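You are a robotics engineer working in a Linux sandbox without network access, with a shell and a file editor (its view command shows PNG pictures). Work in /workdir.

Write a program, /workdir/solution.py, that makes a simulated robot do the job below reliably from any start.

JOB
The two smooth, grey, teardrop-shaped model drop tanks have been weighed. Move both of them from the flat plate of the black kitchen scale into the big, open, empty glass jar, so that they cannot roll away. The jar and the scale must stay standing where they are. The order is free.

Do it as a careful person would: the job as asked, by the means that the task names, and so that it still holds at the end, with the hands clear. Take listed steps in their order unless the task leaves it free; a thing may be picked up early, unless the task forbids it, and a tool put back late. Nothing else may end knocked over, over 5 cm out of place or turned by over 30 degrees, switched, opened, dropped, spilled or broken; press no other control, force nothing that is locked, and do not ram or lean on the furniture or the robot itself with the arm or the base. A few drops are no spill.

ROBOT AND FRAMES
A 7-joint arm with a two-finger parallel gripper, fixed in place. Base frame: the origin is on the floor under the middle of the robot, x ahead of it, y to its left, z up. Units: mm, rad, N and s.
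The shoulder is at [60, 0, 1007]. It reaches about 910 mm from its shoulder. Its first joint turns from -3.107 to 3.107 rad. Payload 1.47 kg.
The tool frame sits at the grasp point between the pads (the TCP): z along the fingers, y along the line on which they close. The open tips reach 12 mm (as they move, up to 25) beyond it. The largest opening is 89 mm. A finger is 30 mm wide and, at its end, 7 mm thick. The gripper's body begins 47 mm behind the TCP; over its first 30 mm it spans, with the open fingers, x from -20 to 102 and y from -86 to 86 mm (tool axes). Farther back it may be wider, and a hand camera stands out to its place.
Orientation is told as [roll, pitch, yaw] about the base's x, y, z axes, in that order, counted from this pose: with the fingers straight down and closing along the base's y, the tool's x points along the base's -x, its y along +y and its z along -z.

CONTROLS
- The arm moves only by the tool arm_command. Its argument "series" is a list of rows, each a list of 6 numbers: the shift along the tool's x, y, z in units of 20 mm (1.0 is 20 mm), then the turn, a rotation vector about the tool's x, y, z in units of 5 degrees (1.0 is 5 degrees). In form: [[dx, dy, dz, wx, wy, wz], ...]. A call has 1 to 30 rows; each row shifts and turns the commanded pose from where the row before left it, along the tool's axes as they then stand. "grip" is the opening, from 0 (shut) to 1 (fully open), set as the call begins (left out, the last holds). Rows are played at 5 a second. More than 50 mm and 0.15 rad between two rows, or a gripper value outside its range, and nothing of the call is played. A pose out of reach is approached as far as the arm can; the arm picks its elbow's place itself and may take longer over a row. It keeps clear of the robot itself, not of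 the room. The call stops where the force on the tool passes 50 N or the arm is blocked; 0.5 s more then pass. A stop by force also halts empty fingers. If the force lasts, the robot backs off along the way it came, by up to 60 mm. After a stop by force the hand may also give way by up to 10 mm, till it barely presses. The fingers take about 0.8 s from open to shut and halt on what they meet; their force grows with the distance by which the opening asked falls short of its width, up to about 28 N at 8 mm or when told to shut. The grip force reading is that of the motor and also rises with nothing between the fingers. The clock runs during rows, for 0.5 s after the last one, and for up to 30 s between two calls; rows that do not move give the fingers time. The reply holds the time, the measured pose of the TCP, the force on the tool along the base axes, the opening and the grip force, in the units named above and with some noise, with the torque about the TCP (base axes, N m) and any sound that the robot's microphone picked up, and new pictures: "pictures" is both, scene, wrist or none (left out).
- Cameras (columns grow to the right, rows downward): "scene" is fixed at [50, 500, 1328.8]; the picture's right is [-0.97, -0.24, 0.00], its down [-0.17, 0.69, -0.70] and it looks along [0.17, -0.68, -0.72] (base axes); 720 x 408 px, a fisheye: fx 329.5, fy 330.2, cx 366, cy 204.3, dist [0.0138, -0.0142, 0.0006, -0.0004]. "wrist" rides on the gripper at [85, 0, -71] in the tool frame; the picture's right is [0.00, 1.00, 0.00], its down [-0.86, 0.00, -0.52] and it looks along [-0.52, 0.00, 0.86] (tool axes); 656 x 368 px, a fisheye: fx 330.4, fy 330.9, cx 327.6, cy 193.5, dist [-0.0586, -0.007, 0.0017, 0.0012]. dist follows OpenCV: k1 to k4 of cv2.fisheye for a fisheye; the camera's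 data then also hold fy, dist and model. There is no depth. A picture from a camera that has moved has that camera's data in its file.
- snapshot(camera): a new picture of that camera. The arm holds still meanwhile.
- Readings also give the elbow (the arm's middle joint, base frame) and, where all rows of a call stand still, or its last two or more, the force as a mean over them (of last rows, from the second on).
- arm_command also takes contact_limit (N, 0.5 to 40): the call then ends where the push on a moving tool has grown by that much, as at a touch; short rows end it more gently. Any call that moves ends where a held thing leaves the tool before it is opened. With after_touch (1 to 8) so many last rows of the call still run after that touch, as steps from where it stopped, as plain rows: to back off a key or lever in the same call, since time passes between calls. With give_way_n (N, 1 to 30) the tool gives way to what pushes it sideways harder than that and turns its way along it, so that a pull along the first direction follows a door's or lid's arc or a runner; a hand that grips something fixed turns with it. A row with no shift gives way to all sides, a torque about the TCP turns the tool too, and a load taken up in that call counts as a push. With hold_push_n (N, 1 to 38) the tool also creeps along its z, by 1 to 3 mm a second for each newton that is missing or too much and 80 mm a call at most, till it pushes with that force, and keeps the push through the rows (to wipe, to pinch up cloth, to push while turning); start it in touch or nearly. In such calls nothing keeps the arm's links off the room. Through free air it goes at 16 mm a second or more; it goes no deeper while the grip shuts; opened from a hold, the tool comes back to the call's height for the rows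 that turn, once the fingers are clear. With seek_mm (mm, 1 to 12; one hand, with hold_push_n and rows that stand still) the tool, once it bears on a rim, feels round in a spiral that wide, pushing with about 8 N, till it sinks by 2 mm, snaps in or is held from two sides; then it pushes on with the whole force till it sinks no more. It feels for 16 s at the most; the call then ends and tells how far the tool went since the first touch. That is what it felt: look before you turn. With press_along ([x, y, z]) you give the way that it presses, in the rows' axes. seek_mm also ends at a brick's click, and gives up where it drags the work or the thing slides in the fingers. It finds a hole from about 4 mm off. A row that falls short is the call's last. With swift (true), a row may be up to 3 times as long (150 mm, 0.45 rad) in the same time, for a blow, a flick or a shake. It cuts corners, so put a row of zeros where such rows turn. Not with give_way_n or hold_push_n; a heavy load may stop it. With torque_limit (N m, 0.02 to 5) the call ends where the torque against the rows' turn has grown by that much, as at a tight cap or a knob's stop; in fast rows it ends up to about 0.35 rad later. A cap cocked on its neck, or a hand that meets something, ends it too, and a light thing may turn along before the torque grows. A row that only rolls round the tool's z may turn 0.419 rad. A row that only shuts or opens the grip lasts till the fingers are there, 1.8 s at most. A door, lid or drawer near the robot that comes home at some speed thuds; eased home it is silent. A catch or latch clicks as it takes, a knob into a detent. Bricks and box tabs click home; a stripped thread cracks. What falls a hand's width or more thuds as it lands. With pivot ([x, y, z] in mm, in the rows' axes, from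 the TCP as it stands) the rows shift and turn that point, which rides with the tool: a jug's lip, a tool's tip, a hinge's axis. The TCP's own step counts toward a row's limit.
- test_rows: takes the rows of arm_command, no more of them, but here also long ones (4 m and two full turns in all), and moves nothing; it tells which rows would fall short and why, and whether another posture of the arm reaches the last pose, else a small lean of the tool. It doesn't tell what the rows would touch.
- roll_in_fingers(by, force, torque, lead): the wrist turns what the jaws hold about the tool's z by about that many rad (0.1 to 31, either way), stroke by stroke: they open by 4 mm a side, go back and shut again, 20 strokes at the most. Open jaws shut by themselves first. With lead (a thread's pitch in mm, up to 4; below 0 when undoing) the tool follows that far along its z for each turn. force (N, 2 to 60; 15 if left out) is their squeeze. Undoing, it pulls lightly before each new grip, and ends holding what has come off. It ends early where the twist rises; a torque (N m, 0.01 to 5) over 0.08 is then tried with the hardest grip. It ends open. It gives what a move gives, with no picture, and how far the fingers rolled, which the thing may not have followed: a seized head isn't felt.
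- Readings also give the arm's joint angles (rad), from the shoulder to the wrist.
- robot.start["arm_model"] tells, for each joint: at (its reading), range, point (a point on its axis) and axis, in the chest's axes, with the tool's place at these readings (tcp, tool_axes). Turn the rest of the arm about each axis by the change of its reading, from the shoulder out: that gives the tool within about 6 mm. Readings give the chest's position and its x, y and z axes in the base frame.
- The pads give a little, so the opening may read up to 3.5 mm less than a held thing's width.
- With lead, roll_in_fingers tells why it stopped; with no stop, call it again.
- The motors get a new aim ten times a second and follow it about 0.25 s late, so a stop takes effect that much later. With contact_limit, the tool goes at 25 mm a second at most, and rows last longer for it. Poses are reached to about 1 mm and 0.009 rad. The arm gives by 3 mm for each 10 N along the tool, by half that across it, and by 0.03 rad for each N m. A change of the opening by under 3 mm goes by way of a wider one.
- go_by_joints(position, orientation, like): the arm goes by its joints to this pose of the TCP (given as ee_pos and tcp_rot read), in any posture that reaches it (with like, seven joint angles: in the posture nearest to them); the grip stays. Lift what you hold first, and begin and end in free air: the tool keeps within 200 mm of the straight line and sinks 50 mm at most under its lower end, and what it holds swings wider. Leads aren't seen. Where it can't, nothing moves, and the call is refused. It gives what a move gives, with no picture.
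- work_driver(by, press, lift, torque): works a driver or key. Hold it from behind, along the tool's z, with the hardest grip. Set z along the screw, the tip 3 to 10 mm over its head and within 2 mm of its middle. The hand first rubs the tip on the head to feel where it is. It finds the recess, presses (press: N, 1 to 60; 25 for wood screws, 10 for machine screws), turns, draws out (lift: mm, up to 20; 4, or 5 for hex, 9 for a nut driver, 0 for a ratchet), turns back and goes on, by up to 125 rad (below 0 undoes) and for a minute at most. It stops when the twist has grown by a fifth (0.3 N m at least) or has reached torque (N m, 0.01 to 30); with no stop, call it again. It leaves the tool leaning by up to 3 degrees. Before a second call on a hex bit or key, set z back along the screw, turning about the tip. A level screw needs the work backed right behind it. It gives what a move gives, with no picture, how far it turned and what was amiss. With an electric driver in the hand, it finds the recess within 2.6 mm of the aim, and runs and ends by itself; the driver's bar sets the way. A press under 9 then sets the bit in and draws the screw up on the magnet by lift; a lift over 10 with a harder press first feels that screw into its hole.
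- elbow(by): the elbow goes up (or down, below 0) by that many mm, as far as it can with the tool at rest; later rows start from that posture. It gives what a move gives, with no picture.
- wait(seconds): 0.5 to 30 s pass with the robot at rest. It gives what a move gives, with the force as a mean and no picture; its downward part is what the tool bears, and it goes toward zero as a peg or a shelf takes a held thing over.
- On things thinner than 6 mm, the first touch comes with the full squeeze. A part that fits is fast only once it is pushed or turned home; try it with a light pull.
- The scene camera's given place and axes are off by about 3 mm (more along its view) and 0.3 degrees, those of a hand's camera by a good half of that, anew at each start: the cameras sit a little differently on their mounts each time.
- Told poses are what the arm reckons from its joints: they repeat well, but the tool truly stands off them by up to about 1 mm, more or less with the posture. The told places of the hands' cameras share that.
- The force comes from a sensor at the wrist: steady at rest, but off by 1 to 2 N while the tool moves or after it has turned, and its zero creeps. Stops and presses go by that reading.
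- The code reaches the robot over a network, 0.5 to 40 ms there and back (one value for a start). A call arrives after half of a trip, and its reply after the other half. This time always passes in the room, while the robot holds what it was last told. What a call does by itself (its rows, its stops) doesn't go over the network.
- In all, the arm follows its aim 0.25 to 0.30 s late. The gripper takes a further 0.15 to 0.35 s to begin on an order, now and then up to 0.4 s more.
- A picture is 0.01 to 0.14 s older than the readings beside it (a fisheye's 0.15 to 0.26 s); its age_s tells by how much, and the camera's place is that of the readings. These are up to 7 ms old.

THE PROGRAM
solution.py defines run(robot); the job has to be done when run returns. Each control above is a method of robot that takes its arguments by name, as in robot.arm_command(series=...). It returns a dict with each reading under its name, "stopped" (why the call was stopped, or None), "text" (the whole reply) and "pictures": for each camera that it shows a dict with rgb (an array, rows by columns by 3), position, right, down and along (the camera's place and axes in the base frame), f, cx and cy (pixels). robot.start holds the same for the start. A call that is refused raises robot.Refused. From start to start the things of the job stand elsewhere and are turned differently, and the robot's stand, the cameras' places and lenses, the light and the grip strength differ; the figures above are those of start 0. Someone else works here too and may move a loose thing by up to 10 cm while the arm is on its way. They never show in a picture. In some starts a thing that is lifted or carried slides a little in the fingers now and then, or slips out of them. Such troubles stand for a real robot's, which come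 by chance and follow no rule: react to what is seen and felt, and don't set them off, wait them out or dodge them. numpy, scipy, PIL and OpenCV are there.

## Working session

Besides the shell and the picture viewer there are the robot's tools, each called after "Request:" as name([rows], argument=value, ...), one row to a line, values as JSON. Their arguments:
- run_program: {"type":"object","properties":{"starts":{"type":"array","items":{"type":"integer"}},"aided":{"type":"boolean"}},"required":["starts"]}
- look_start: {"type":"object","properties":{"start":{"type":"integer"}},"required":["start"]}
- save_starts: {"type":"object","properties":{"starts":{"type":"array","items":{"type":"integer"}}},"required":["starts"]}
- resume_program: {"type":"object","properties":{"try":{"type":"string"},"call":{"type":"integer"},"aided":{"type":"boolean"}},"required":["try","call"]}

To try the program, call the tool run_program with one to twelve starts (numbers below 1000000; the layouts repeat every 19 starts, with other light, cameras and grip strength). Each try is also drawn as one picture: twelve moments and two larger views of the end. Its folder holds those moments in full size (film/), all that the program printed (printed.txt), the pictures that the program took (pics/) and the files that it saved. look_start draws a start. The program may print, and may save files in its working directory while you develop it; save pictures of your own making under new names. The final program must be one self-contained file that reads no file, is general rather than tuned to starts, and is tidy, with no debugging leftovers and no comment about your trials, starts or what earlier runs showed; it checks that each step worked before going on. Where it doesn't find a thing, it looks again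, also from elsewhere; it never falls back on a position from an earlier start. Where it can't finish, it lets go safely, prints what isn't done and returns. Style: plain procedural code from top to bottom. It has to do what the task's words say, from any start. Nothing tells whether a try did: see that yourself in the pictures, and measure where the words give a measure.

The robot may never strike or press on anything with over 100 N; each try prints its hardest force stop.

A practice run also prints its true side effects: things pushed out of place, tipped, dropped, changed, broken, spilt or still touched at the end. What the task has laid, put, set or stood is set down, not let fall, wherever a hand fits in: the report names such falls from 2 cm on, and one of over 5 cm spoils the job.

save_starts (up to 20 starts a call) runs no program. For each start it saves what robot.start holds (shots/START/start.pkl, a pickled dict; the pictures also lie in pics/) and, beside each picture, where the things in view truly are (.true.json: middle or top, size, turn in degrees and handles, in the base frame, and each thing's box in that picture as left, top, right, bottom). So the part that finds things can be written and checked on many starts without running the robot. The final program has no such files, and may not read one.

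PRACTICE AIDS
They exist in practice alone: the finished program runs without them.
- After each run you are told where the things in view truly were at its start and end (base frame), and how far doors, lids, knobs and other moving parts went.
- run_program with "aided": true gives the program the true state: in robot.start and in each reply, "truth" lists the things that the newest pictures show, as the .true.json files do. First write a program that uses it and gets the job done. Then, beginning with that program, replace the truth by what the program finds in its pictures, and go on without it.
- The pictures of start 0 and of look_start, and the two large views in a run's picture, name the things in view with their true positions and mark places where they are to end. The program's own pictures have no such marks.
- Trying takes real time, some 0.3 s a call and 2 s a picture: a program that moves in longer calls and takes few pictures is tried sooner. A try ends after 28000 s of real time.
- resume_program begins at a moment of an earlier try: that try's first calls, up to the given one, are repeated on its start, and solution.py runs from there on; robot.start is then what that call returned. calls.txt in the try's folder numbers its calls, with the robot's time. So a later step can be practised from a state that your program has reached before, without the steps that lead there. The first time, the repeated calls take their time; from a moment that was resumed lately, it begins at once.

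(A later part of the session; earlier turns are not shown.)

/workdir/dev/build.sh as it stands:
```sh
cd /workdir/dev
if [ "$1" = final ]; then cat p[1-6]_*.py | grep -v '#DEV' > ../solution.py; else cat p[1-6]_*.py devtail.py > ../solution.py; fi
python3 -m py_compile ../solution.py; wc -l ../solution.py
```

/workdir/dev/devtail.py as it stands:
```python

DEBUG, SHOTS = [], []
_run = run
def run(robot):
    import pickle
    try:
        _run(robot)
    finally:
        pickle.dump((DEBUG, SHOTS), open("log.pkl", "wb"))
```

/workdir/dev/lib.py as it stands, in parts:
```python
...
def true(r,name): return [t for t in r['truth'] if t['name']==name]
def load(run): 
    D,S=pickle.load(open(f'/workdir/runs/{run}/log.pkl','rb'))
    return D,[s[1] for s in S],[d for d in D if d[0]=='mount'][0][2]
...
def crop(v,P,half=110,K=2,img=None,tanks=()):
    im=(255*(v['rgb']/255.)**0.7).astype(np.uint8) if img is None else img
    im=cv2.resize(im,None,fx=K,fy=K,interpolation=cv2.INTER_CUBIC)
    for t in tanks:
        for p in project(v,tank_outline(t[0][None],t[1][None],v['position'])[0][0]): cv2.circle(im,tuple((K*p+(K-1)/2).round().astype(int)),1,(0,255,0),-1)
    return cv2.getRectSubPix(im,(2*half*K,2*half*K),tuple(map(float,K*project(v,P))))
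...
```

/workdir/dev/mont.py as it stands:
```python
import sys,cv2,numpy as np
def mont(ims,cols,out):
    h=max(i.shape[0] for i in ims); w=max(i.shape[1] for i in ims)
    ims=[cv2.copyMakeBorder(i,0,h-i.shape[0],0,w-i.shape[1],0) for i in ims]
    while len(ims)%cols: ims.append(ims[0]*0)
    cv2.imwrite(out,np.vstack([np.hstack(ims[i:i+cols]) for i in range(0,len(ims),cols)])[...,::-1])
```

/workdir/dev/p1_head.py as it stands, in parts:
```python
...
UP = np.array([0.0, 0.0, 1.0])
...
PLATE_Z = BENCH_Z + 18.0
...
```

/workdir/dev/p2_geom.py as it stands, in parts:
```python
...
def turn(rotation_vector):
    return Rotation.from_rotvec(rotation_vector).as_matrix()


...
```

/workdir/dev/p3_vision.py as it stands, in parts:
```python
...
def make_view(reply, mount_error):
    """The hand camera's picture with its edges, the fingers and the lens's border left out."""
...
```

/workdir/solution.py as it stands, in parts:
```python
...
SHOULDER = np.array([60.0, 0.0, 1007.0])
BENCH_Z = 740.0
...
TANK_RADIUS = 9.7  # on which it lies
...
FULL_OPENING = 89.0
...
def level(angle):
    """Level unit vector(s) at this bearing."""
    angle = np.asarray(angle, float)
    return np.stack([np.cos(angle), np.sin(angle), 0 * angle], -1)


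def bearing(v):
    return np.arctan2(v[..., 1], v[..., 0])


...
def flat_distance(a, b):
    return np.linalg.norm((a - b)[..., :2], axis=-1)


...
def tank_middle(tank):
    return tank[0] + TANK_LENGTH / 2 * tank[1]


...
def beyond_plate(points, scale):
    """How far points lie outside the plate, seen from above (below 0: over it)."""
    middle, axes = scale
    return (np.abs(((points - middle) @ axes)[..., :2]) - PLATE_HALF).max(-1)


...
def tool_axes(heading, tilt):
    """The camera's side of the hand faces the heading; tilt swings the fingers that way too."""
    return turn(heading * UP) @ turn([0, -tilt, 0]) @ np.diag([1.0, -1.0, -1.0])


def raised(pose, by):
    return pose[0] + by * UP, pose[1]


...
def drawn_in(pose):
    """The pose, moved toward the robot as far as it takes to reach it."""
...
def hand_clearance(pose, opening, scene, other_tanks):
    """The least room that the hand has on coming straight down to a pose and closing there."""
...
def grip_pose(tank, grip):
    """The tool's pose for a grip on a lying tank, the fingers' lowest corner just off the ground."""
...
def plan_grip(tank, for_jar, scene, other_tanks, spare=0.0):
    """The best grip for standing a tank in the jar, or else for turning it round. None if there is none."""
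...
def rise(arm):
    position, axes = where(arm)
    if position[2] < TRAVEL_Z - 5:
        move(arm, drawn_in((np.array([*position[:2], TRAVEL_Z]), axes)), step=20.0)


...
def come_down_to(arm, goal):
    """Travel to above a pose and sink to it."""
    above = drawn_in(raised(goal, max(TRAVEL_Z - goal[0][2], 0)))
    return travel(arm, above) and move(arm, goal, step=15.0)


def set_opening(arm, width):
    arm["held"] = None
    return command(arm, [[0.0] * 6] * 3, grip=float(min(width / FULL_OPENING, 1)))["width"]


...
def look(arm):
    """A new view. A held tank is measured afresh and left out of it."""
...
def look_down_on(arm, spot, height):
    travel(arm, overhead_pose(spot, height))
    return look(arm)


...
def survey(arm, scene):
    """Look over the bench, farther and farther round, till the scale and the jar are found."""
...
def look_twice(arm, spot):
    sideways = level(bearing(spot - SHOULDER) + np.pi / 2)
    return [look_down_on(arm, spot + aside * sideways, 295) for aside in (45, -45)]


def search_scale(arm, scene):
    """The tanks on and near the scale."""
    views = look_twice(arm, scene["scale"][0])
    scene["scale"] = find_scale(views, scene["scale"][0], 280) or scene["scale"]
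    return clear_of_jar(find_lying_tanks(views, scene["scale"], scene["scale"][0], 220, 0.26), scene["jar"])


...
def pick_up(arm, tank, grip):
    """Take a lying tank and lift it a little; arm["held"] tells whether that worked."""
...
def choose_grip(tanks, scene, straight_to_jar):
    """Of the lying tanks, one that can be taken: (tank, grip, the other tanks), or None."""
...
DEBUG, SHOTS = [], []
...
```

View /workdir/dev/o.png

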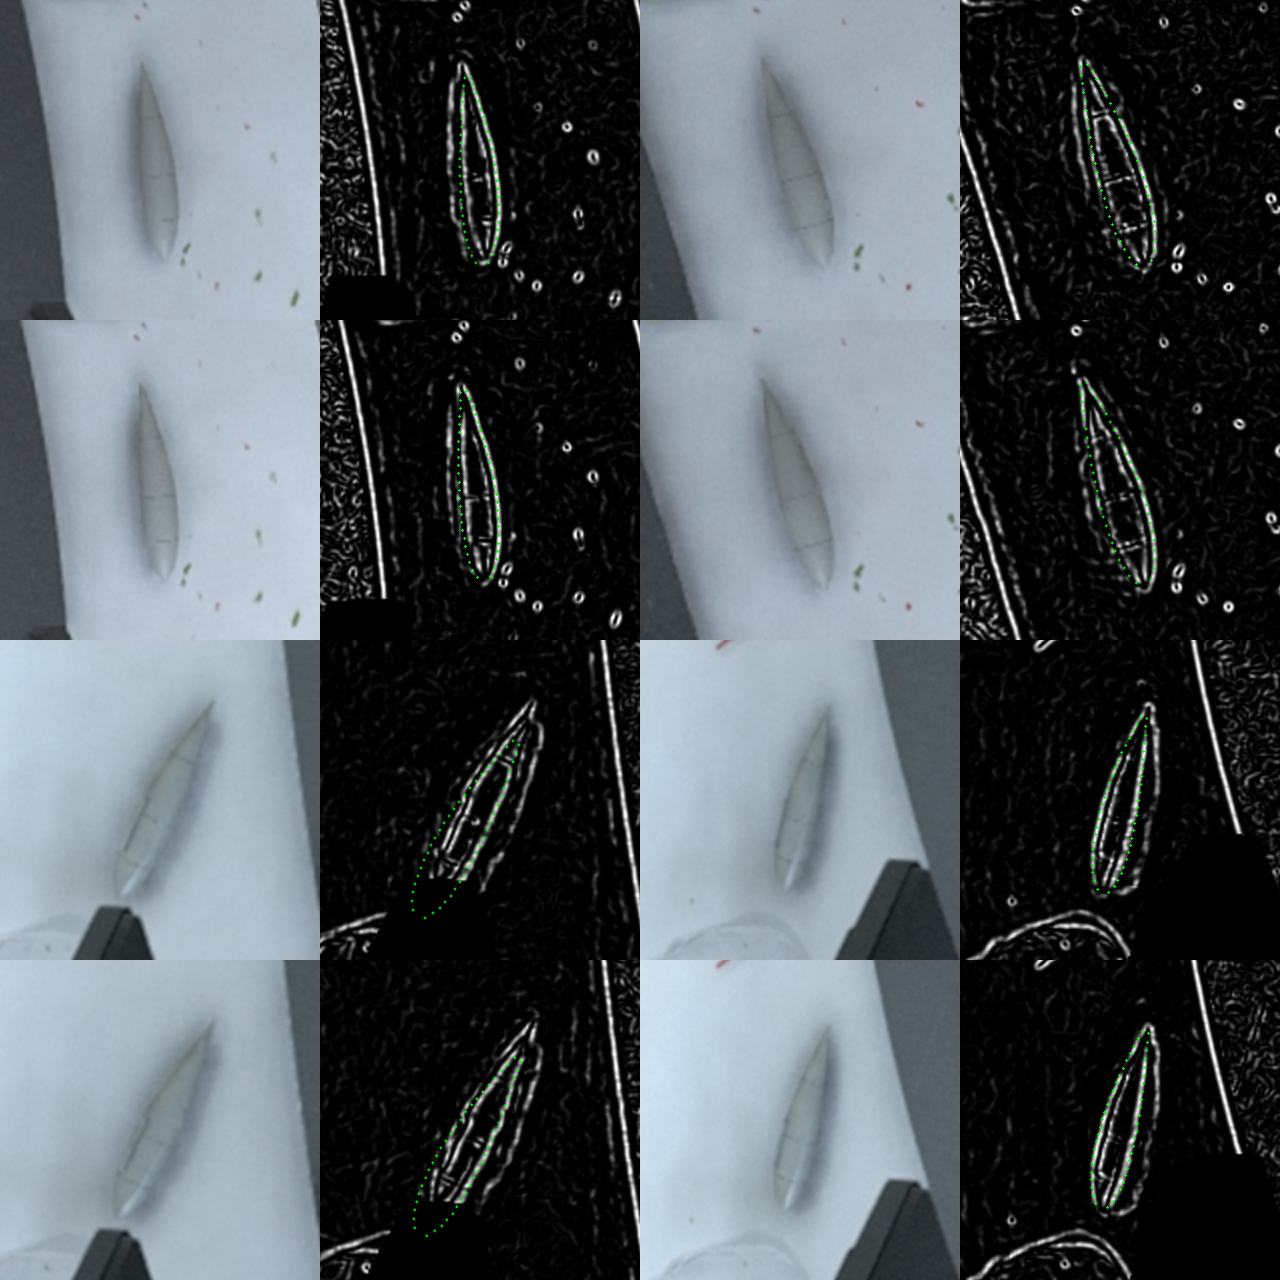

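```bash
cd /workdir/dev; nproc; cat > ds.py <<'E'
from lib import *
import sys
from multiprocessing import Pool
cv2.setNumThreads(1)
import lib
def job(run):
    try: D,S,me=load(run)
    except Exception as e: return []
    if 'truth' not in S[0]: return []
    sc=[t for r in S for t in true(r,'kitchen scale')][0]
    scale=(np.array([*sc['centre'][:2],PLATE_Z]),turn(np.radians(sc['yaw'])*UP))
    out=[]
    for n,r in enumerate(S):
        if r['width']<80 or not 900<r['ee_pos'][2]<960 or r['pictures']['wrist']['along'][2]>-0.98: continue
        ts=true(r,'model drop tank')
        if any(t['centre'][2]<764 for t in ts): out.append((run,n,scale))
    return out
if __name__=='__main__':
    runs=sorted(os.path.basename(os.path.dirname(p)) for p in glob.glob('../runs/*/log.pkl'))
    with Pool(4) as p: L=sum(p.map(job,runs),[])
    pickle.dump(L,open('strays.pkl','wb'))
    import collections
    g=collections.defaultdict(list)
    for run,n,_ in L: g[run].append(n)
    for run in g:
        D,S,me=load(run); print(run,g[run],[(t['centre'],t.get('tilt')) for t in true(S[g[run][0]],'model drop tank') if t['centre'][2]<764])
E
time python3 ds.py
```

```text
2
006_start3 [10, 11, 13, 14, 20, 21, 28, 29, 30, 31, 32, 33, 34, 35, 36, 37, 38] [([690.0, 545.0, 750.0], 54)]
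006_start4 [17, 18, 20, 21, 31, 32, 39, 40, 41, 42, 43, 44, 45, 46, 47, 48, 49] [([628.0, 446.0, 748.0], 126)]
006_start5 [10, 11, 13, 14, 16, 17, 19, 20, 22, 23, 25, 26, 28, 29, 31, 32, 34, 35, 37, 38, 40, 41, 43, 44, 46, 47] [([170.0, 456.0, 11.0], 18)]
006_start6 [20, 21, 28, 30, 31, 37, 38, 40, 41, 47, 48, 55, 56, 57, 58, 59, 60, 61, 62, 63, 64, 65] [([773.0, 290.0, 756.0], 21)]
006_start9 [16, 17, 19, 20, 30, 31] [([198.0, 285.0, 8.0], 126)]
015_start13 [8, 9, 17, 18, 19, 20, 21, 22, 23, 24, 25, 26, 27, 28, 29, 30, 31, 32, 33, 34, 35, 36, 37, 38, 39, 40] [([651.0, 196.0, 748.0], 126)]
015_start8 [8, 9, 11, 12, 20, 21, 22, 23, 24, 25, 26, 27, 28, 29, 30, 31, 32, 33, 34, 35, 36, 37, 38, 39, 40, 41] [([487.0, 461.0, 751.0], 18)]
real	0m1.379s
user	0m0.680s
sys	0m1.205s
```

```bash
cd /workdir/dev; cat > fault_stray.py <<'E'

def scatter(arm, scene):
    rng = np.random.default_rng(int(abs(arm["robot"].start["ee_pos"][0] * 100) + scene["jar"][0]))
    for side in rng.permutation([0, 0, 1, 2])[:2]:
        set_opening(arm, FULL_OPENING)
        tanks = [t for t in search_scale(arm, scene) if t[0][2] > PLATE_Z and beyond_plate(tank_middle(t), scene["scale"]) < -15]
        choice = choose_grip(tanks, scene, False)
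        if not choice: continue
        pick_up(arm, choice[0], choice[1])
        if not arm["held"]: continue
        for _ in range(50):
            d = rng.uniform(-2, 55)
            at = [[-85 - d, rng.uniform(-30, 110), 0], [85 + min(d, 35), rng.uniform(-40, 80), 0], [rng.uniform(-80, 40), 110 + d / 2, 0]][side]
            p = scene["scale"][0] + scene["scale"][1] @ at
            if flat_distance(p, scene["jar"]) > 120: break
        axes = tool_axes(bearing(p - SHOULDER) + rng.uniform(-1.5, 1.5), np.radians(choice[1]["tilt"]))
        goal = drawn_in((np.array([*p[:2], PLATE_Z + 32]), axes))
        while hand_clearance(goal, 40, scene, []) < 3: goal = raised(goal, 5)
        come_down_to(arm, goal)
        set_opening(arm, 40)
        rise(arm)
    set_opening(arm, FULL_OPENING)
    print("INJECTED strays")
E
cat > fault_collect.py <<'E'

def move_tanks(arm):
    scene = {"scale": None, "jar": None, "inside": []}
    survey(arm, scene)
    scatter(arm, scene)
    DEBUG.append(("note", "DATA"))
    look_twice(arm, scene["scale"][0])
    for t in [t for t in arm["reply"]["truth"] if t["name"] == "model drop tank" and t["centre"][2] > 700]:
        spot = np.array(t["centre"], float)
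        sideways = level(bearing(spot - SHOULDER) + np.pi / 2)
        for aside in (45, -45):
            look_down_on(arm, spot + aside * sideways, 295)
        tank = np.array([*spot[:2], BENCH_Z + TANK_RADIUS]) + 51.25 * level(np.radians(t["yaw"])), -level(np.radians(t["yaw"]))
        for for_jar in (False,):
            grip = plan_grip(tank, for_jar, scene, [])
            if grip:
                set_opening(arm, grip["opening"])
                come_down_to(arm, raised(grip_pose(tank, grip), 55))
                look(arm)
                rise(arm)
                set_opening(arm, FULL_OPENING)
    return "data only"
E
sh build.sh; cat fault_stray.py fault_collect.py >> ../solution.py
```

```text
1054 ../solution.py
```

Request:
run_program(starts=[201,202,203,204,205,206,207,208,209,210,211,212], aided=true)

```text
start 201: the program ran to its end; ended at 139 s after 68 calls; force stops 0; side effects: none; picture: runs/016_start201/film.png
truly, at the start (base frame, mm): model drop tank middle [625.0, 384.0, 769.0], turned 23.0 degrees; waste jar middle [337.0, 436.0, 786.0], turned 155.0 degrees; model drop tank middle [622.0, 227.0, 769.0], turned 16.0 degrees
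truly, at the end (base frame, mm): model drop tank middle [721.0, 218.0, 751.0], turned -27.0 degrees; waste jar middle [337.0, 436.0, 786.0], turned 155.0 degrees; model drop tank middle [582.0, 460.0, 751.0], turned 107.0 degrees; art brush middle [650.0, 467.0, 745.0], turned -37.0 degrees; kitchen scale middle [615.0, 304.0, 749.0], turned -45.0 degrees; spare mixing cup middle [601.0, 658.0, 759.0], turned 35.0 degrees; spare mixing cup middle [537.0, 658.0, 759.0], turned -5.0 degrees; kitchen scale tare button middle [593.0, 205.0, 759.0], slid to -0.0 (shut 0.0, open 2.0); sponge middle [813.0, 502.0, 756.0]; paint stirrer middle [431.0, 650.0, 742.0], turned -47.0 degrees; waste jar lid middle [760.0, 640.0, 746.0], turned -45.0 degrees; paint stirrer middle [449.0, 682.0, 742.0], turned -41.0 degrees; spare mixing cup middle [558.0, 729.0, 759.0], turned -45.0 degrees; left model wing middle [850.0, 257.0, 747.0], turned -45.0 degrees; right model wing middle [813.0, 735.0, 747.0], turned -43.0 degrees
truly, parts that move: airbrush trigger slides from 0 (shut) to 4 (open) mm: -0 at the start, -0 to -0 on the way, -0 at the end; kitchen scale tare button slides from 0 (shut) to 2 (open) mm: -0 at the start, -0 to -0 on the way, -0 at the end; shaker switch turns from -14 (shut) to 14 (open) degrees: -14 at the start, -14 to -14 on the way, -14 at the end
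INJECTED strays
Not done: data only.

start 202: the program ran to its end; ended at 118 s after 62 calls; force stops 0; side effects: paint brush was pushed out of place; picture: runs/016_start202/film.png
truly, at the start (base frame, mm): model drop tank middle [604.0, 313.0, 769.0], turned -33.0 degrees; waste jar middle [385.0, 392.0, 786.0], turned -172.0 degrees; model drop tank middle [531.0, 234.0, 769.0], turned -159.0 degrees; kitchen scale middle [544.0, 304.0, 749.0], turned -45.0 degrees
truly, at the end (base frame, mm): model drop tank middle [632.0, 401.0, 750.0], turned -53.0 degrees; waste jar middle [385.0, 392.0, 786.0], turned -172.0 degrees; model drop tank middle [482.0, 447.0, 750.0], turned 154.0 degrees; art brush middle [585.0, 475.0, 744.0], turned -35.0 degrees; kitchen scale middle [544.0, 304.0, 749.0], turned -45.0 degrees; spare mixing cup middle [466.0, 658.0, 759.0], turned -5.0 degrees; spare mixing cup middle [530.0, 658.0, 759.0], turned 35.0 degrees; kitchen scale tare button middle [522.0, 205.0, 759.0], slid to -0.0 (shut 0.0, open 2.0); sponge middle [742.0, 502.0, 756.0]; paint stirrer middle [361.0, 650.0, 742.0], turned -47.0 degrees; paint stirrer middle [379.0, 682.0, 742.0], turned -41.0 degrees; spare mixing cup middle [488.0, 729.0, 759.0], turned -45.0 degrees; waste jar lid middle [689.0, 640.0, 746.0], turned -45.0 degrees; left model wing middle [779.0, 257.0, 747.0], turned -45.0 degrees; right model wing middle [742.0, 735.0, 747.0], turned -43.0 degrees
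truly, parts that move: airbrush trigger slides from 0 (shut) to 4 (open) mm: -0 at the start, -0 to -0 on the way, -0 at the end; kitchen scale tare button slides from 0 (shut) to 2 (open) mm: -0 at the start, -0 to -0 on the way, -0 at the end; shaker switch turns from -14 (shut) to 14 (open) degrees: -14 at the start, -14 to -14 on the way, -14 at the end
INJECTED strays
Not done: data only.

start 203: the program ran to its end; ended at 114 s after 62 calls; force stops 0; side effects: none; picture: runs/016_start203/film.png
truly, at the start (base frame, mm): model drop tank middle [586.0, 341.0, 769.0], turned -48.0 degrees; waste jar middle [373.0, 415.0, 786.0], turned -53.0 degrees; model drop tank middle [566.0, 253.0, 769.0], turned 43.0 degrees; kitchen scale middle [544.0, 304.0, 749.0], turned -45.0 degrees; kitchen scale tare button middle [523.0, 204.0, 759.0], slid to -0.0 (shut 0.0, open 2.0); art brush middle [580.0, 467.0, 745.0], turned -37.0 degrees; spare mixing cup middle [467.0, 658.0, 759.0], turned -5.0 degrees; paint stirrer middle [361.0, 650.0, 742.0], turned -47.0 degrees; spare mixing cup middle [530.0, 658.0, 759.0], turned 35.0 degrees
truly, at the end (base frame, mm): model drop tank middle [469.0, 406.0, 750.0], turned -113.0 degrees; waste jar middle [373.0, 415.0, 786.0], turned -53.0 degrees; model drop tank middle [645.0, 395.0, 751.0], turned -27.0 degrees; kitchen scale middle [544.0, 304.0, 749.0], turned -45.0 degrees; art brush middle [580.0, 467.0, 745.0], turned -37.0 degrees; left model wing middle [780.0, 256.0, 747.0], turned -45.0 degrees; kitchen scale tare button middle [523.0, 204.0, 759.0], slid to -0.0 (shut 0.0, open 2.0); sponge middle [742.0, 502.0, 756.0]; waste jar lid middle [689.0, 640.0, 746.0], turned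 -45.0 degrees; spare mixing cup middle [530.0, 658.0, 759.0], turned 35.0 degrees; spare mixing cup middle [467.0, 658.0, 759.0], turned -5.0 degrees; masking tape middle [877.0, 636.0, 752.0], turned -45.0 degrees
truly, parts that move: kitchen scale tare button slides from 0 (shut) to 2 (open) mm: -0 at the start, -0 to -0 on the way, -0 at the end; airbrush trigger slides from 0 (shut) to 4 (open) mm: -0 at the start, -0 to -0 on the way, -0 at the end
INJECTED strays
Not done: data only.

start 204: the program ran to its end; ended at 116 s after 62 calls; force stops 0; side effects: none; picture: runs/016_start204/film.png
truly, at the start (base frame, mm): model drop tank middle [528.0, 428.0, 769.0], turned 96.0 degrees; waste jar middle [281.0, 672.0, 786.0], turned -148.0 degrees; model drop tank middle [580.0, 368.0, 769.0], turned 45.0 degrees; kitchen scale tare button middle [523.0, 275.0, 759.0], slid to -0.0 (shut 0.0, open 2.0); kitchen scale middle [544.0, 375.0, 749.0], turned -45.0 degrees; art brush middle [580.0, 537.0, 745.0], turned -37.0 degrees
truly, at the end (base frame, mm): model drop tank middle [484.0, 506.0, 750.0], turned -154.0 degrees; waste jar middle [281.0, 672.0, 786.0], turned -148.0 degrees; model drop tank middle [652.0, 339.0, 751.0], turned 46.0 degrees; kitchen scale tare button middle [523.0, 275.0, 759.0], slid to -0.0 (shut 0.0, open 2.0); kitchen scale middle [544.0, 375.0, 749.0], turned -45.0 degrees; left model wing middle [780.0, 327.0, 747.0], turned -45.0 degrees; art brush middle [580.0, 537.0, 745.0], turned -37.0 degrees; sponge middle [742.0, 573.0, 756.0]
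truly, parts that move: kitchen scale tare button slides from 0 (shut) to 2 (open) mm: -0 at the start, -0 to -0 on the way, -0 at the end; shaker switch turns from -14 (shut) to 14 (open) degrees: -14 at the start, -14 to -14 on the way, -14 at the end
INJECTED strays
Not done: data only.

start 205: the program ran to its end; ended at 114 s after 62 calls; force stops 0; side effects: none; picture: runs/016_start205/film.png
truly, at the start (base frame, mm): model drop tank middle [553.0, 393.0, 769.0], turned -118.0 degrees; waste jar middle [326.0, 581.0, 786.0], turned -107.0 degrees; model drop tank middle [578.0, 270.0, 769.0], turned -109.0 degrees
truly, at the end (base frame, mm): model drop tank middle [553.0, 481.0, 751.0], turned -127.0 degrees; waste jar middle [326.0, 581.0, 786.0], turned -107.0 degrees; model drop tank middle [676.0, 287.0, 751.0], turned -127.0 degrees; kitchen scale tare button middle [558.0, 240.0, 759.0], slid to -0.0 (shut 0.0, open 2.0); kitchen scale middle [580.0, 340.0, 749.0], turned -45.0 degrees; left model wing middle [815.0, 292.0, 747.0], turned -45.0 degrees; art brush middle [615.0, 502.0, 745.0], turned -37.0 degrees; sponge middle [778.0, 538.0, 756.0]
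truly, parts that move: kitchen scale tare button slides from 0 (shut) to 2 (open) mm: -0 at the start, -0 to -0 on the way, -0 at the end; shaker switch turns from -14 (shut) to 14 (open) degrees: -14 at the start, -14 to -14 on the way, -14 at the end
INJECTED strays
Not done: data only.

start 206: the program ran to its end; ended at 131 s after 68 calls; force stops 0; side effects: none; picture: runs/016_start206/film.png
truly, at the start (base frame, mm): model drop tank middle [541.0, 367.0, 769.0], turned 158.0 degrees; waste jar middle [381.0, 535.0, 786.0], turned -52.0 degrees; model drop tank middle [481.0, 297.0, 769.0], turned 131.0 degrees; kitchen scale middle [544.0, 304.0, 749.0], turned -45.0 degrees; kitchen scale tare button middle [522.0, 205.0, 759.0], slid to -0.0 (shut 0.0, open 2.0); art brush middle [580.0, 467.0, 745.0], turned -37.0 degrees
truly, at the end (base frame, mm): model drop tank middle [472.0, 371.0, 762.0], turned -64.0 degrees; waste jar middle [381.0, 535.0, 786.0], turned -52.0 degrees; model drop tank middle [433.0, 410.0, 748.0], turned -136.0 degrees; kitchen scale middle [544.0, 304.0, 749.0], turned -45.0 degrees; art brush middle [580.0, 467.0, 745.0], turned -37.0 degrees; kitchen scale tare button middle [522.0, 205.0, 759.0], slid to -0.0 (shut 0.0, open 2.0); spare mixing cup middle [466.0, 658.0, 759.0], turned -5.0 degrees; spare mixing cup middle [530.0, 658.0, 759.0], turned 35.0 degrees; paint stirrer middle [361.0, 650.0, 742.0], turned -47.0 degrees; paint stirrer middle [379.0, 682.0, 742.0], turned -41.0 degrees; sponge middle [742.0, 502.0, 756.0]; spare mixing cup middle [488.0, 729.0, 759.0], turned -45.0 degrees; waste jar lid middle [689.0, 640.0, 746.0], turned -45.0 degrees; left model wing middle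 [779.0, 257.0, 747.0], turned -45.0 degrees
truly, parts that move: kitchen scale tare button slides from 0 (shut) to 2 (open) mm: -0 at the start, -0 to -0 on the way, -0 at the end; airbrush trigger slides from 0 (shut) to 4 (open) mm: -0 at the start, -0 to -0 on the way, -0 at the end
INJECTED strays
Not done: data only.

start 207: the program ran to its end; ended at 107 s after 56 calls; force stops 0; side effects: none; picture: runs/016_start207/film.png
truly, at the start (base frame, mm): model drop tank middle [588.0, 300.0, 769.0], turned 136.0 degrees; waste jar middle [394.0, 343.0, 786.0], turned -131.0 degrees; model drop tank middle [663.0, 362.0, 769.0], turned 113.0 degrees
truly, at the end (base frame, mm): model drop tank middle [594.0, 441.0, 769.0], turned -111.0 degrees; waste jar middle [394.0, 343.0, 786.0], turned -131.0 degrees; model drop tank middle [502.0, 424.0, 751.0], turned 61.0 degrees; kitchen scale middle [580.0, 339.0, 749.0], turned -45.0 degrees; art brush middle [615.0, 502.0, 745.0], turned -37.0 degrees; left model wing middle [815.0, 292.0, 747.0], turned -45.0 degrees; sponge middle [778.0, 537.0, 756.0]; spare mixing cup middle [502.0, 693.0, 759.0], turned -5.0 degrees; spare mixing cup middle [566.0, 693.0, 759.0], turned 35.0 degrees; paint stirrer middle [396.0, 685.0, 742.0], turned -47.0 degrees; paint stirrer middle [414.0, 718.0, 742.0], turned -41.0 degrees; waste jar lid middle [725.0, 675.0, 746.0], turned -45.0 degrees; spare mixing cup middle [523.0, 764.0, 759.0], turned -45.0 degrees
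truly, parts that move: kitchen scale tare button slides from 0 (shut) to 2 (open) mm: -0 at the start, -0 to -0 on the way, -0 at the end
INJECTED strays
Not done: data only.

start 208: the program ran to its end; ended at 137 s after 69 calls; force stops 0; side effects: none; picture: runs/016_start208/film.png
truly, at the start (base frame, mm): model drop tank middle [633.0, 372.0, 769.0], turned -112.0 degrees; waste jar middle [300.0, 488.0, 786.0], turned -143.0 degrees; model drop tank middle [662.0, 267.0, 769.0], turned 54.0 degrees
truly, at the end (base frame, mm): model drop tank middle [539.0, 434.0, 748.0], turned -164.0 degrees; waste jar middle [300.0, 488.0, 786.0], turned -143.0 degrees; model drop tank middle [552.0, 469.0, 751.0], turned 166.0 degrees; art brush middle [650.0, 467.0, 745.0], turned -37.0 degrees; kitchen scale middle [615.0, 304.0, 749.0], turned -45.0 degrees; spare mixing cup middle [537.0, 658.0, 759.0], turned -5.0 degrees; spare mixing cup middle [601.0, 658.0, 759.0], turned 35.0 degrees; paint stirrer middle [431.0, 650.0, 742.0], turned -47.0 degrees; sponge middle [813.0, 502.0, 756.0]; kitchen scale tare button middle [593.0, 205.0, 759.0], slid to -0.0 (shut 0.0, open 2.0); paint stirrer middle [449.0, 682.0, 742.0], turned -41.0 degrees; spare mixing cup middle [558.0, 729.0, 759.0], turned -45.0 degrees; waste jar lid middle [760.0, 640.0, 746.0], turned -45.0 degrees; left model wing middle [850.0, 257.0, 747.0], turned -45.0 degrees; right model wing middle [813.0, 735.0, 747.0], turned -43.0 degrees; shaker switch middle [696.0, 839.0, 754.0], turned to -14.0 degrees (shut -14.0, open 14.0)
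truly, parts that move: airbrush trigger slides from 0 (shut) to 4 (open) mm: -0 at the start, -0 to -0 on the way, -0 at the end; kitchen scale tare button slides from 0 (shut) to 2 (open) mm: -0 at the start, -0 to -0 on the way, -0 at the end; shaker switch turns from -14 (shut) to 14 (open) degrees: -14 at the start, -14 to -14 on the way, -14 at the end
INJECTED strays
Not done: data only.

start 209: the program ran to its end; ended at 125 s after 68 calls; force stops 0; side effects: none; picture: runs/016_start209/film.png
truly, at the start (base frame, mm): model drop tank middle [549.0, 333.0, 769.0], turned -120.0 degrees; waste jar middle [374.0, 490.0, 786.0], turned 48.0 degrees; model drop tank middle [615.0, 296.0, 769.0], turned -167.0 degrees
truly, at the end (base frame, mm): model drop tank middle [497.0, 464.0, 748.0], turned -135.0 degrees; waste jar middle [374.0, 490.0, 786.0], turned 48.0 degrees; model drop tank middle [533.0, 459.0, 751.0], turned -134.0 degrees; art brush middle [615.0, 502.0, 745.0], turned -37.0 degrees; kitchen scale middle [580.0, 339.0, 749.0], turned -45.0 degrees; spare mixing cup middle [566.0, 693.0, 759.0], turned 35.0 degrees; spare mixing cup middle [502.0, 693.0, 759.0], turned -5.0 degrees; kitchen scale tare button middle [558.0, 240.0, 759.0], slid to -0.0 (shut 0.0, open 2.0); sponge middle [778.0, 537.0, 756.0]; paint stirrer middle [396.0, 685.0, 742.0], turned -47.0 degrees; waste jar lid middle [725.0, 675.0, 746.0], turned -45.0 degrees; paint stirrer middle [414.0, 718.0, 742.0], turned -41.0 degrees; spare mixing cup middle [523.0, 764.0, 759.0], turned -45.0 degrees; left model wing middle [815.0, 292.0, 747.0], turned -45.0 degrees; right model wing middle [777.0, 770.0, 747.0], turned -43.0 degrees
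truly, parts that move: kitchen scale tare button slides from 0 (shut) to 2 (open) mm: -0 at the start, -0 to -0 on the way, -0 at the end; shaker switch turns from -14 (shut) to 14 (open) degrees: -14 at the start, -14 to -14 on the way, -14 at the end
INJECTED strays
Not done: data only.

start 210: the program ran to its end; ended at 135 s after 70 calls; force stops 0; side effects: none; picture: runs/016_start210/film.png
truly, at the start (base frame, mm): model drop tank middle [529.0, 379.0, 769.0], turned -118.0 degrees; waste jar middle [452.0, 509.0, 786.0], turned 149.0 degrees; model drop tank middle [587.0, 284.0, 769.0], turned -61.0 degrees
truly, at the end (base frame, mm): model drop tank middle [692.0, 301.0, 759.0], turned 159.0 degrees; waste jar middle [452.0, 509.0, 786.0], turned 149.0 degrees; model drop tank middle [556.0, 502.0, 748.0], turned 180.0 degrees; art brush middle [615.0, 502.0, 745.0], turned -37.0 degrees; kitchen scale middle [580.0, 340.0, 749.0], turned -45.0 degrees; spare mixing cup middle [565.0, 693.0, 759.0], turned 35.0 degrees; spare mixing cup middle [502.0, 693.0, 759.0], turned -5.0 degrees; sponge middle [778.0, 538.0, 756.0]; kitchen scale tare button middle [558.0, 240.0, 759.0], slid to -0.0 (shut 0.0, open 2.0); waste jar lid middle [725.0, 676.0, 746.0], turned -45.0 degrees; paint stirrer middle [396.0, 686.0, 742.0], turned -47.0 degrees; spare mixing cup middle [523.0, 764.0, 759.0], turned -45.0 degrees; paint stirrer middle [414.0, 718.0, 742.0], turned -41.0 degrees; left model wing middle [815.0, 292.0, 747.0], turned -45.0 degrees; right model wing middle [777.0, 771.0, 747.0], turned -43.0 degrees; masking tape middle [912.0, 672.0, 752.0], turned -45.0 degrees
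truly, parts that move: kitchen scale tare button slides from 0 (shut) to 2 (open) mm: -0 at the start, -0 to -0 on the way, -0 at the end; shaker switch turns from -14 (shut) to 14 (open) degrees: -14 at the start, -14 to -14 on the way, -14 at the end
INJECTED strays
Not done: data only.

start 211: the program ran to its end; ended at 111 s after 62 calls; force stops 0; side effects: none; picture: runs/016_start211/film.png
truly, at the start (base frame, mm): model drop tank middle [551.0, 414.0, 769.0], turned -157.0 degrees; waste jar middle [364.0, 545.0, 786.0], turned 137.0 degrees; model drop tank middle [554.0, 310.0, 769.0], turned 28.0 degrees
truly, at the end (base frame, mm): model drop tank middle [620.0, 417.0, 769.0], turned 173.0 degrees; waste jar middle [364.0, 545.0, 786.0], turned 137.0 degrees; model drop tank middle [482.0, 473.0, 750.0], turned 35.0 degrees; kitchen scale middle [544.0, 375.0, 749.0], turned -45.0 degrees; art brush middle [580.0, 538.0, 745.0], turned -37.0 degrees; kitchen scale tare button middle [522.0, 275.0, 759.0], slid to -0.0 (shut 0.0, open 2.0); spare mixing cup middle [466.0, 729.0, 759.0], turned -5.0 degrees; spare mixing cup middle [530.0, 729.0, 759.0], turned 35.0 degrees; paint stirrer middle [361.0, 721.0, 742.0], turned -47.0 degrees; sponge middle [742.0, 573.0, 756.0]; paint stirrer middle [379.0, 753.0, 742.0], turned -41.0 degrees; left model wing middle [779.0, 327.0, 747.0], turned -45.0 degrees; spare mixing cup middle [488.0, 799.0, 759.0], turned -45.0 degrees; waste jar lid middle [689.0, 711.0, 746.0], turned -45.0 degrees
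truly, parts that move: kitchen scale tare button slides from 0 (shut) to 2 (open) mm: -0 at the start, -0 to -0 on the way, -0 at the end
INJECTED strays
Not done: data only.

start 212: the program ran to its end; ended at 123 s after 63 calls; force stops 0; side effects: none; picture: runs/016_start212/film.png
truly, at the start (base frame, mm): model drop tank middle [522.0, 328.0, 769.0], turned 7.0 degrees; waste jar middle [437.0, 508.0, 786.0], turned -129.0 degrees; model drop tank middle [611.0, 313.0, 769.0], turned -135.0 degrees
truly, at the end (base frame, mm): model drop tank middle [666.0, 257.0, 750.0], turned -164.0 degrees; waste jar middle [437.0, 508.0, 786.0], turned -129.0 degrees; model drop tank middle [571.0, 478.0, 749.0], turned -166.0 degrees; kitchen scale middle [580.0, 340.0, 749.0], turned -45.0 degrees; art brush middle [615.0, 502.0, 745.0], turned -37.0 degrees; kitchen scale tare button middle [558.0, 240.0, 759.0], slid to -0.0 (shut 0.0, open 2.0); sponge middle [778.0, 538.0, 756.0]; left model wing middle [815.0, 292.0, 747.0], turned -45.0 degrees; spare mixing cup middle [565.0, 693.0, 759.0], turned 35.0 degrees; spare mixing cup middle [502.0, 693.0, 759.0], turned -5.0 degrees; waste jar lid middle [725.0, 676.0, 746.0], turned -45.0 degrees; paint stirrer middle [396.0, 686.0, 742.0], turned -47.0 degrees; spare mixing cup middle [523.0, 764.0, 759.0], turned -45.0 degrees; paint stirrer middle [414.0, 718.0, 742.0], turned -41.0 degrees
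truly, parts that move: kitchen scale tare button slides from 0 (shut) to 2 (open) mm: -0 at the start, -0 to -0 on the way, -0 at the end
INJECTED strays
Not done: data only.
```

```bash
cd /workdir/dev; cat > sd.py <<'E'
from lib import *
def stray_sets():
    for p in sorted(glob.glob('../runs/016*')):
        run=os.path.basename(p); D,S,me=load(run)
        k=[i for i,d in enumerate(D) if d==('note','DATA')] if 0 else [i for i,d in enumerate(D) if d[0]=='note' and d[1]=='DATA']
        ns=[d[1] for d in D[k[0]:] if d[0]=='pic']
        sc=[t for r in S for t in true(r,'kitchen scale')][0]
        scale=(np.array([*sc['centre'][:2],PLATE_Z]),turn(np.radians(sc['yaw'])*UP))
        ts=true(S[ns[1]],'model drop tank')
        rest=ns[2:]; per=[]
        for t in ts:
            pair=rest[:2]; rest=rest[2:]; hov=None
            if rest and S[rest[0]]['width']<60: hov=rest[0]; rest=rest[1:]
            per.append((t,pair,hov))
        yield run,S,me,scale,ns[:2],per
if __name__=='__main__':
    ims=[]
    for run,S,me,scale,first,per in stray_sets():
        for t,pair,hov in per:
            v=make_view(S[pair[0]],me); im=crop(v,np.array(t['centre'],float),70,2); cv2.putText(im,f"{run[9:]} z{t['centre'][2]:.0f} {hov}",(3,14),0,.5,(255,255,0)); ims.append(im)
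    mont(ims,6,'o.png')
E
python3 sd.py
```

```text
(no output)
```

View /workdir/dev/o.png

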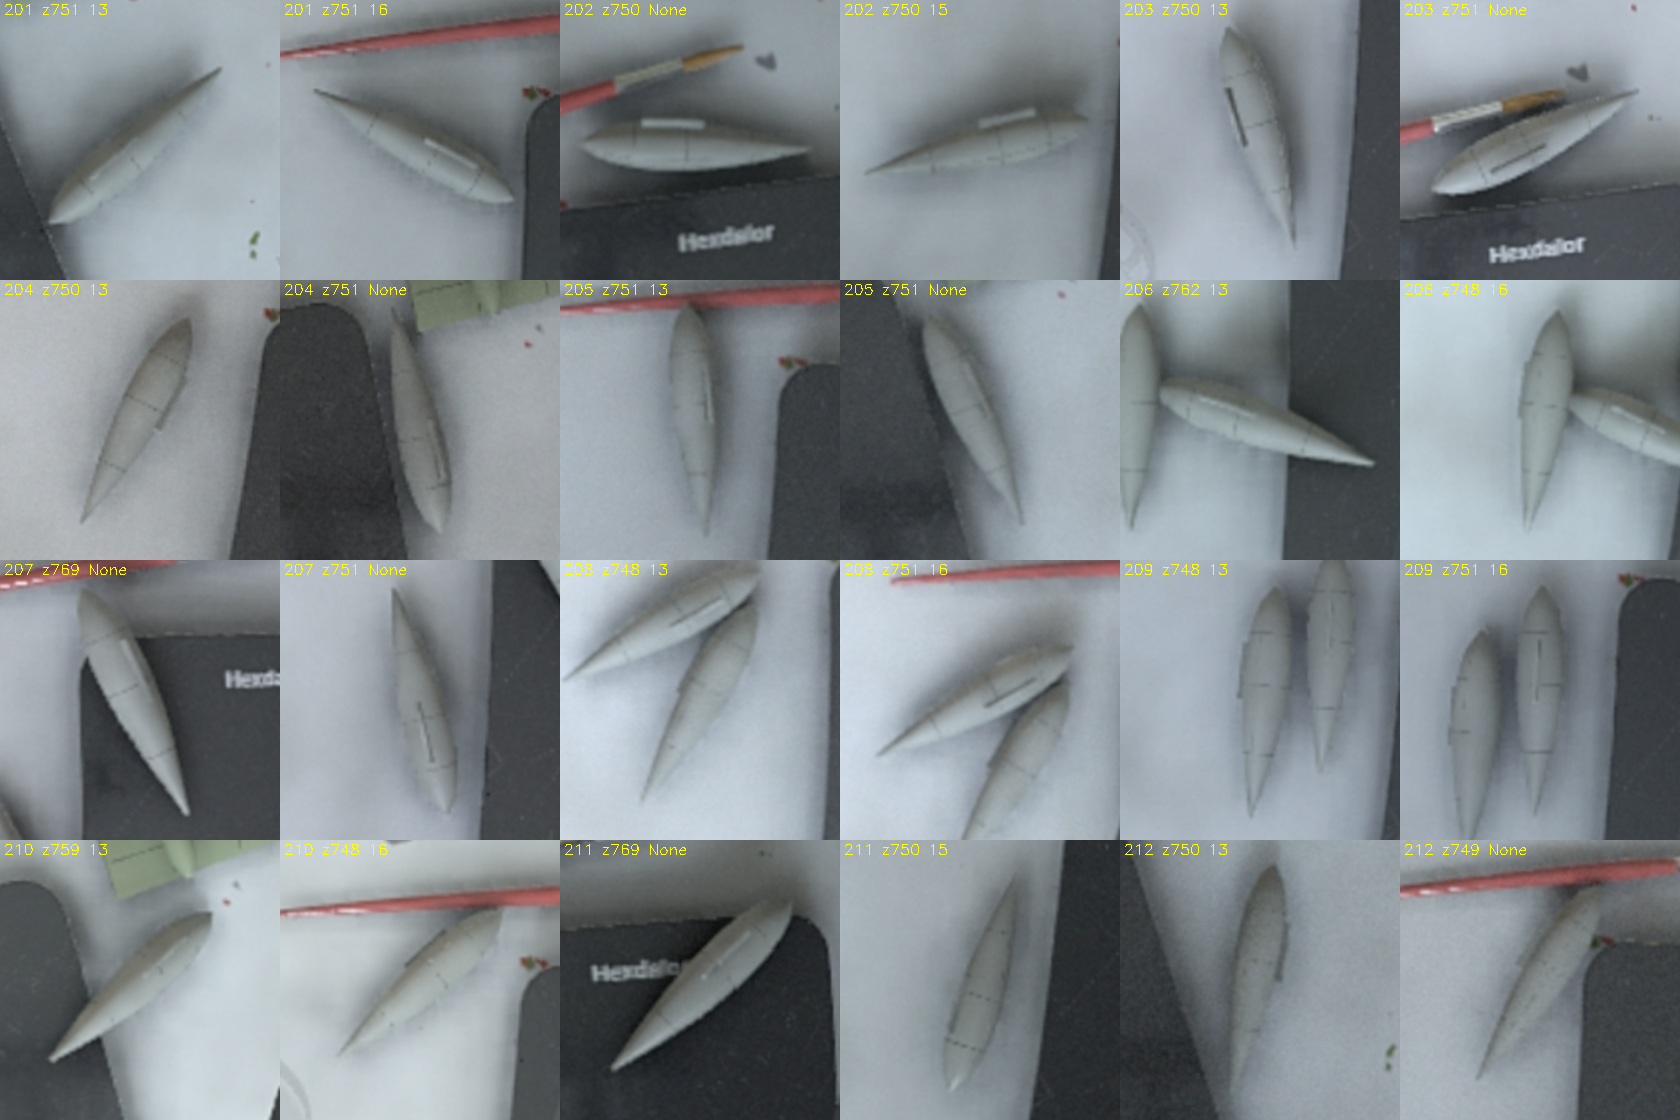

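```bash
cd /workdir/dev; cat > t18.py <<'E'
from sd import *
ims=[]
for run,S,me,scale,first,per in stray_sets():
    for t,pair,hov in per:
        v=make_view(S[pair[0]],me)
        y=cv2.GaussianBlur(v['yellow'],(0,0),1.5); y=y-np.median(y[v['seen']>0])
        im=np.repeat((128+y*900).clip(0,255).astype(np.uint8)[...,None],3,2)
        im=crop(v,np.array(t['centre'],float),70,2,im); cv2.putText(im,f"{run[9:]}",(3,14),0,.5,(255,255,0)); ims.append(im)
mont(ims,6,'o.png')
E
python3 t18.py
```

```text
(no output)
```

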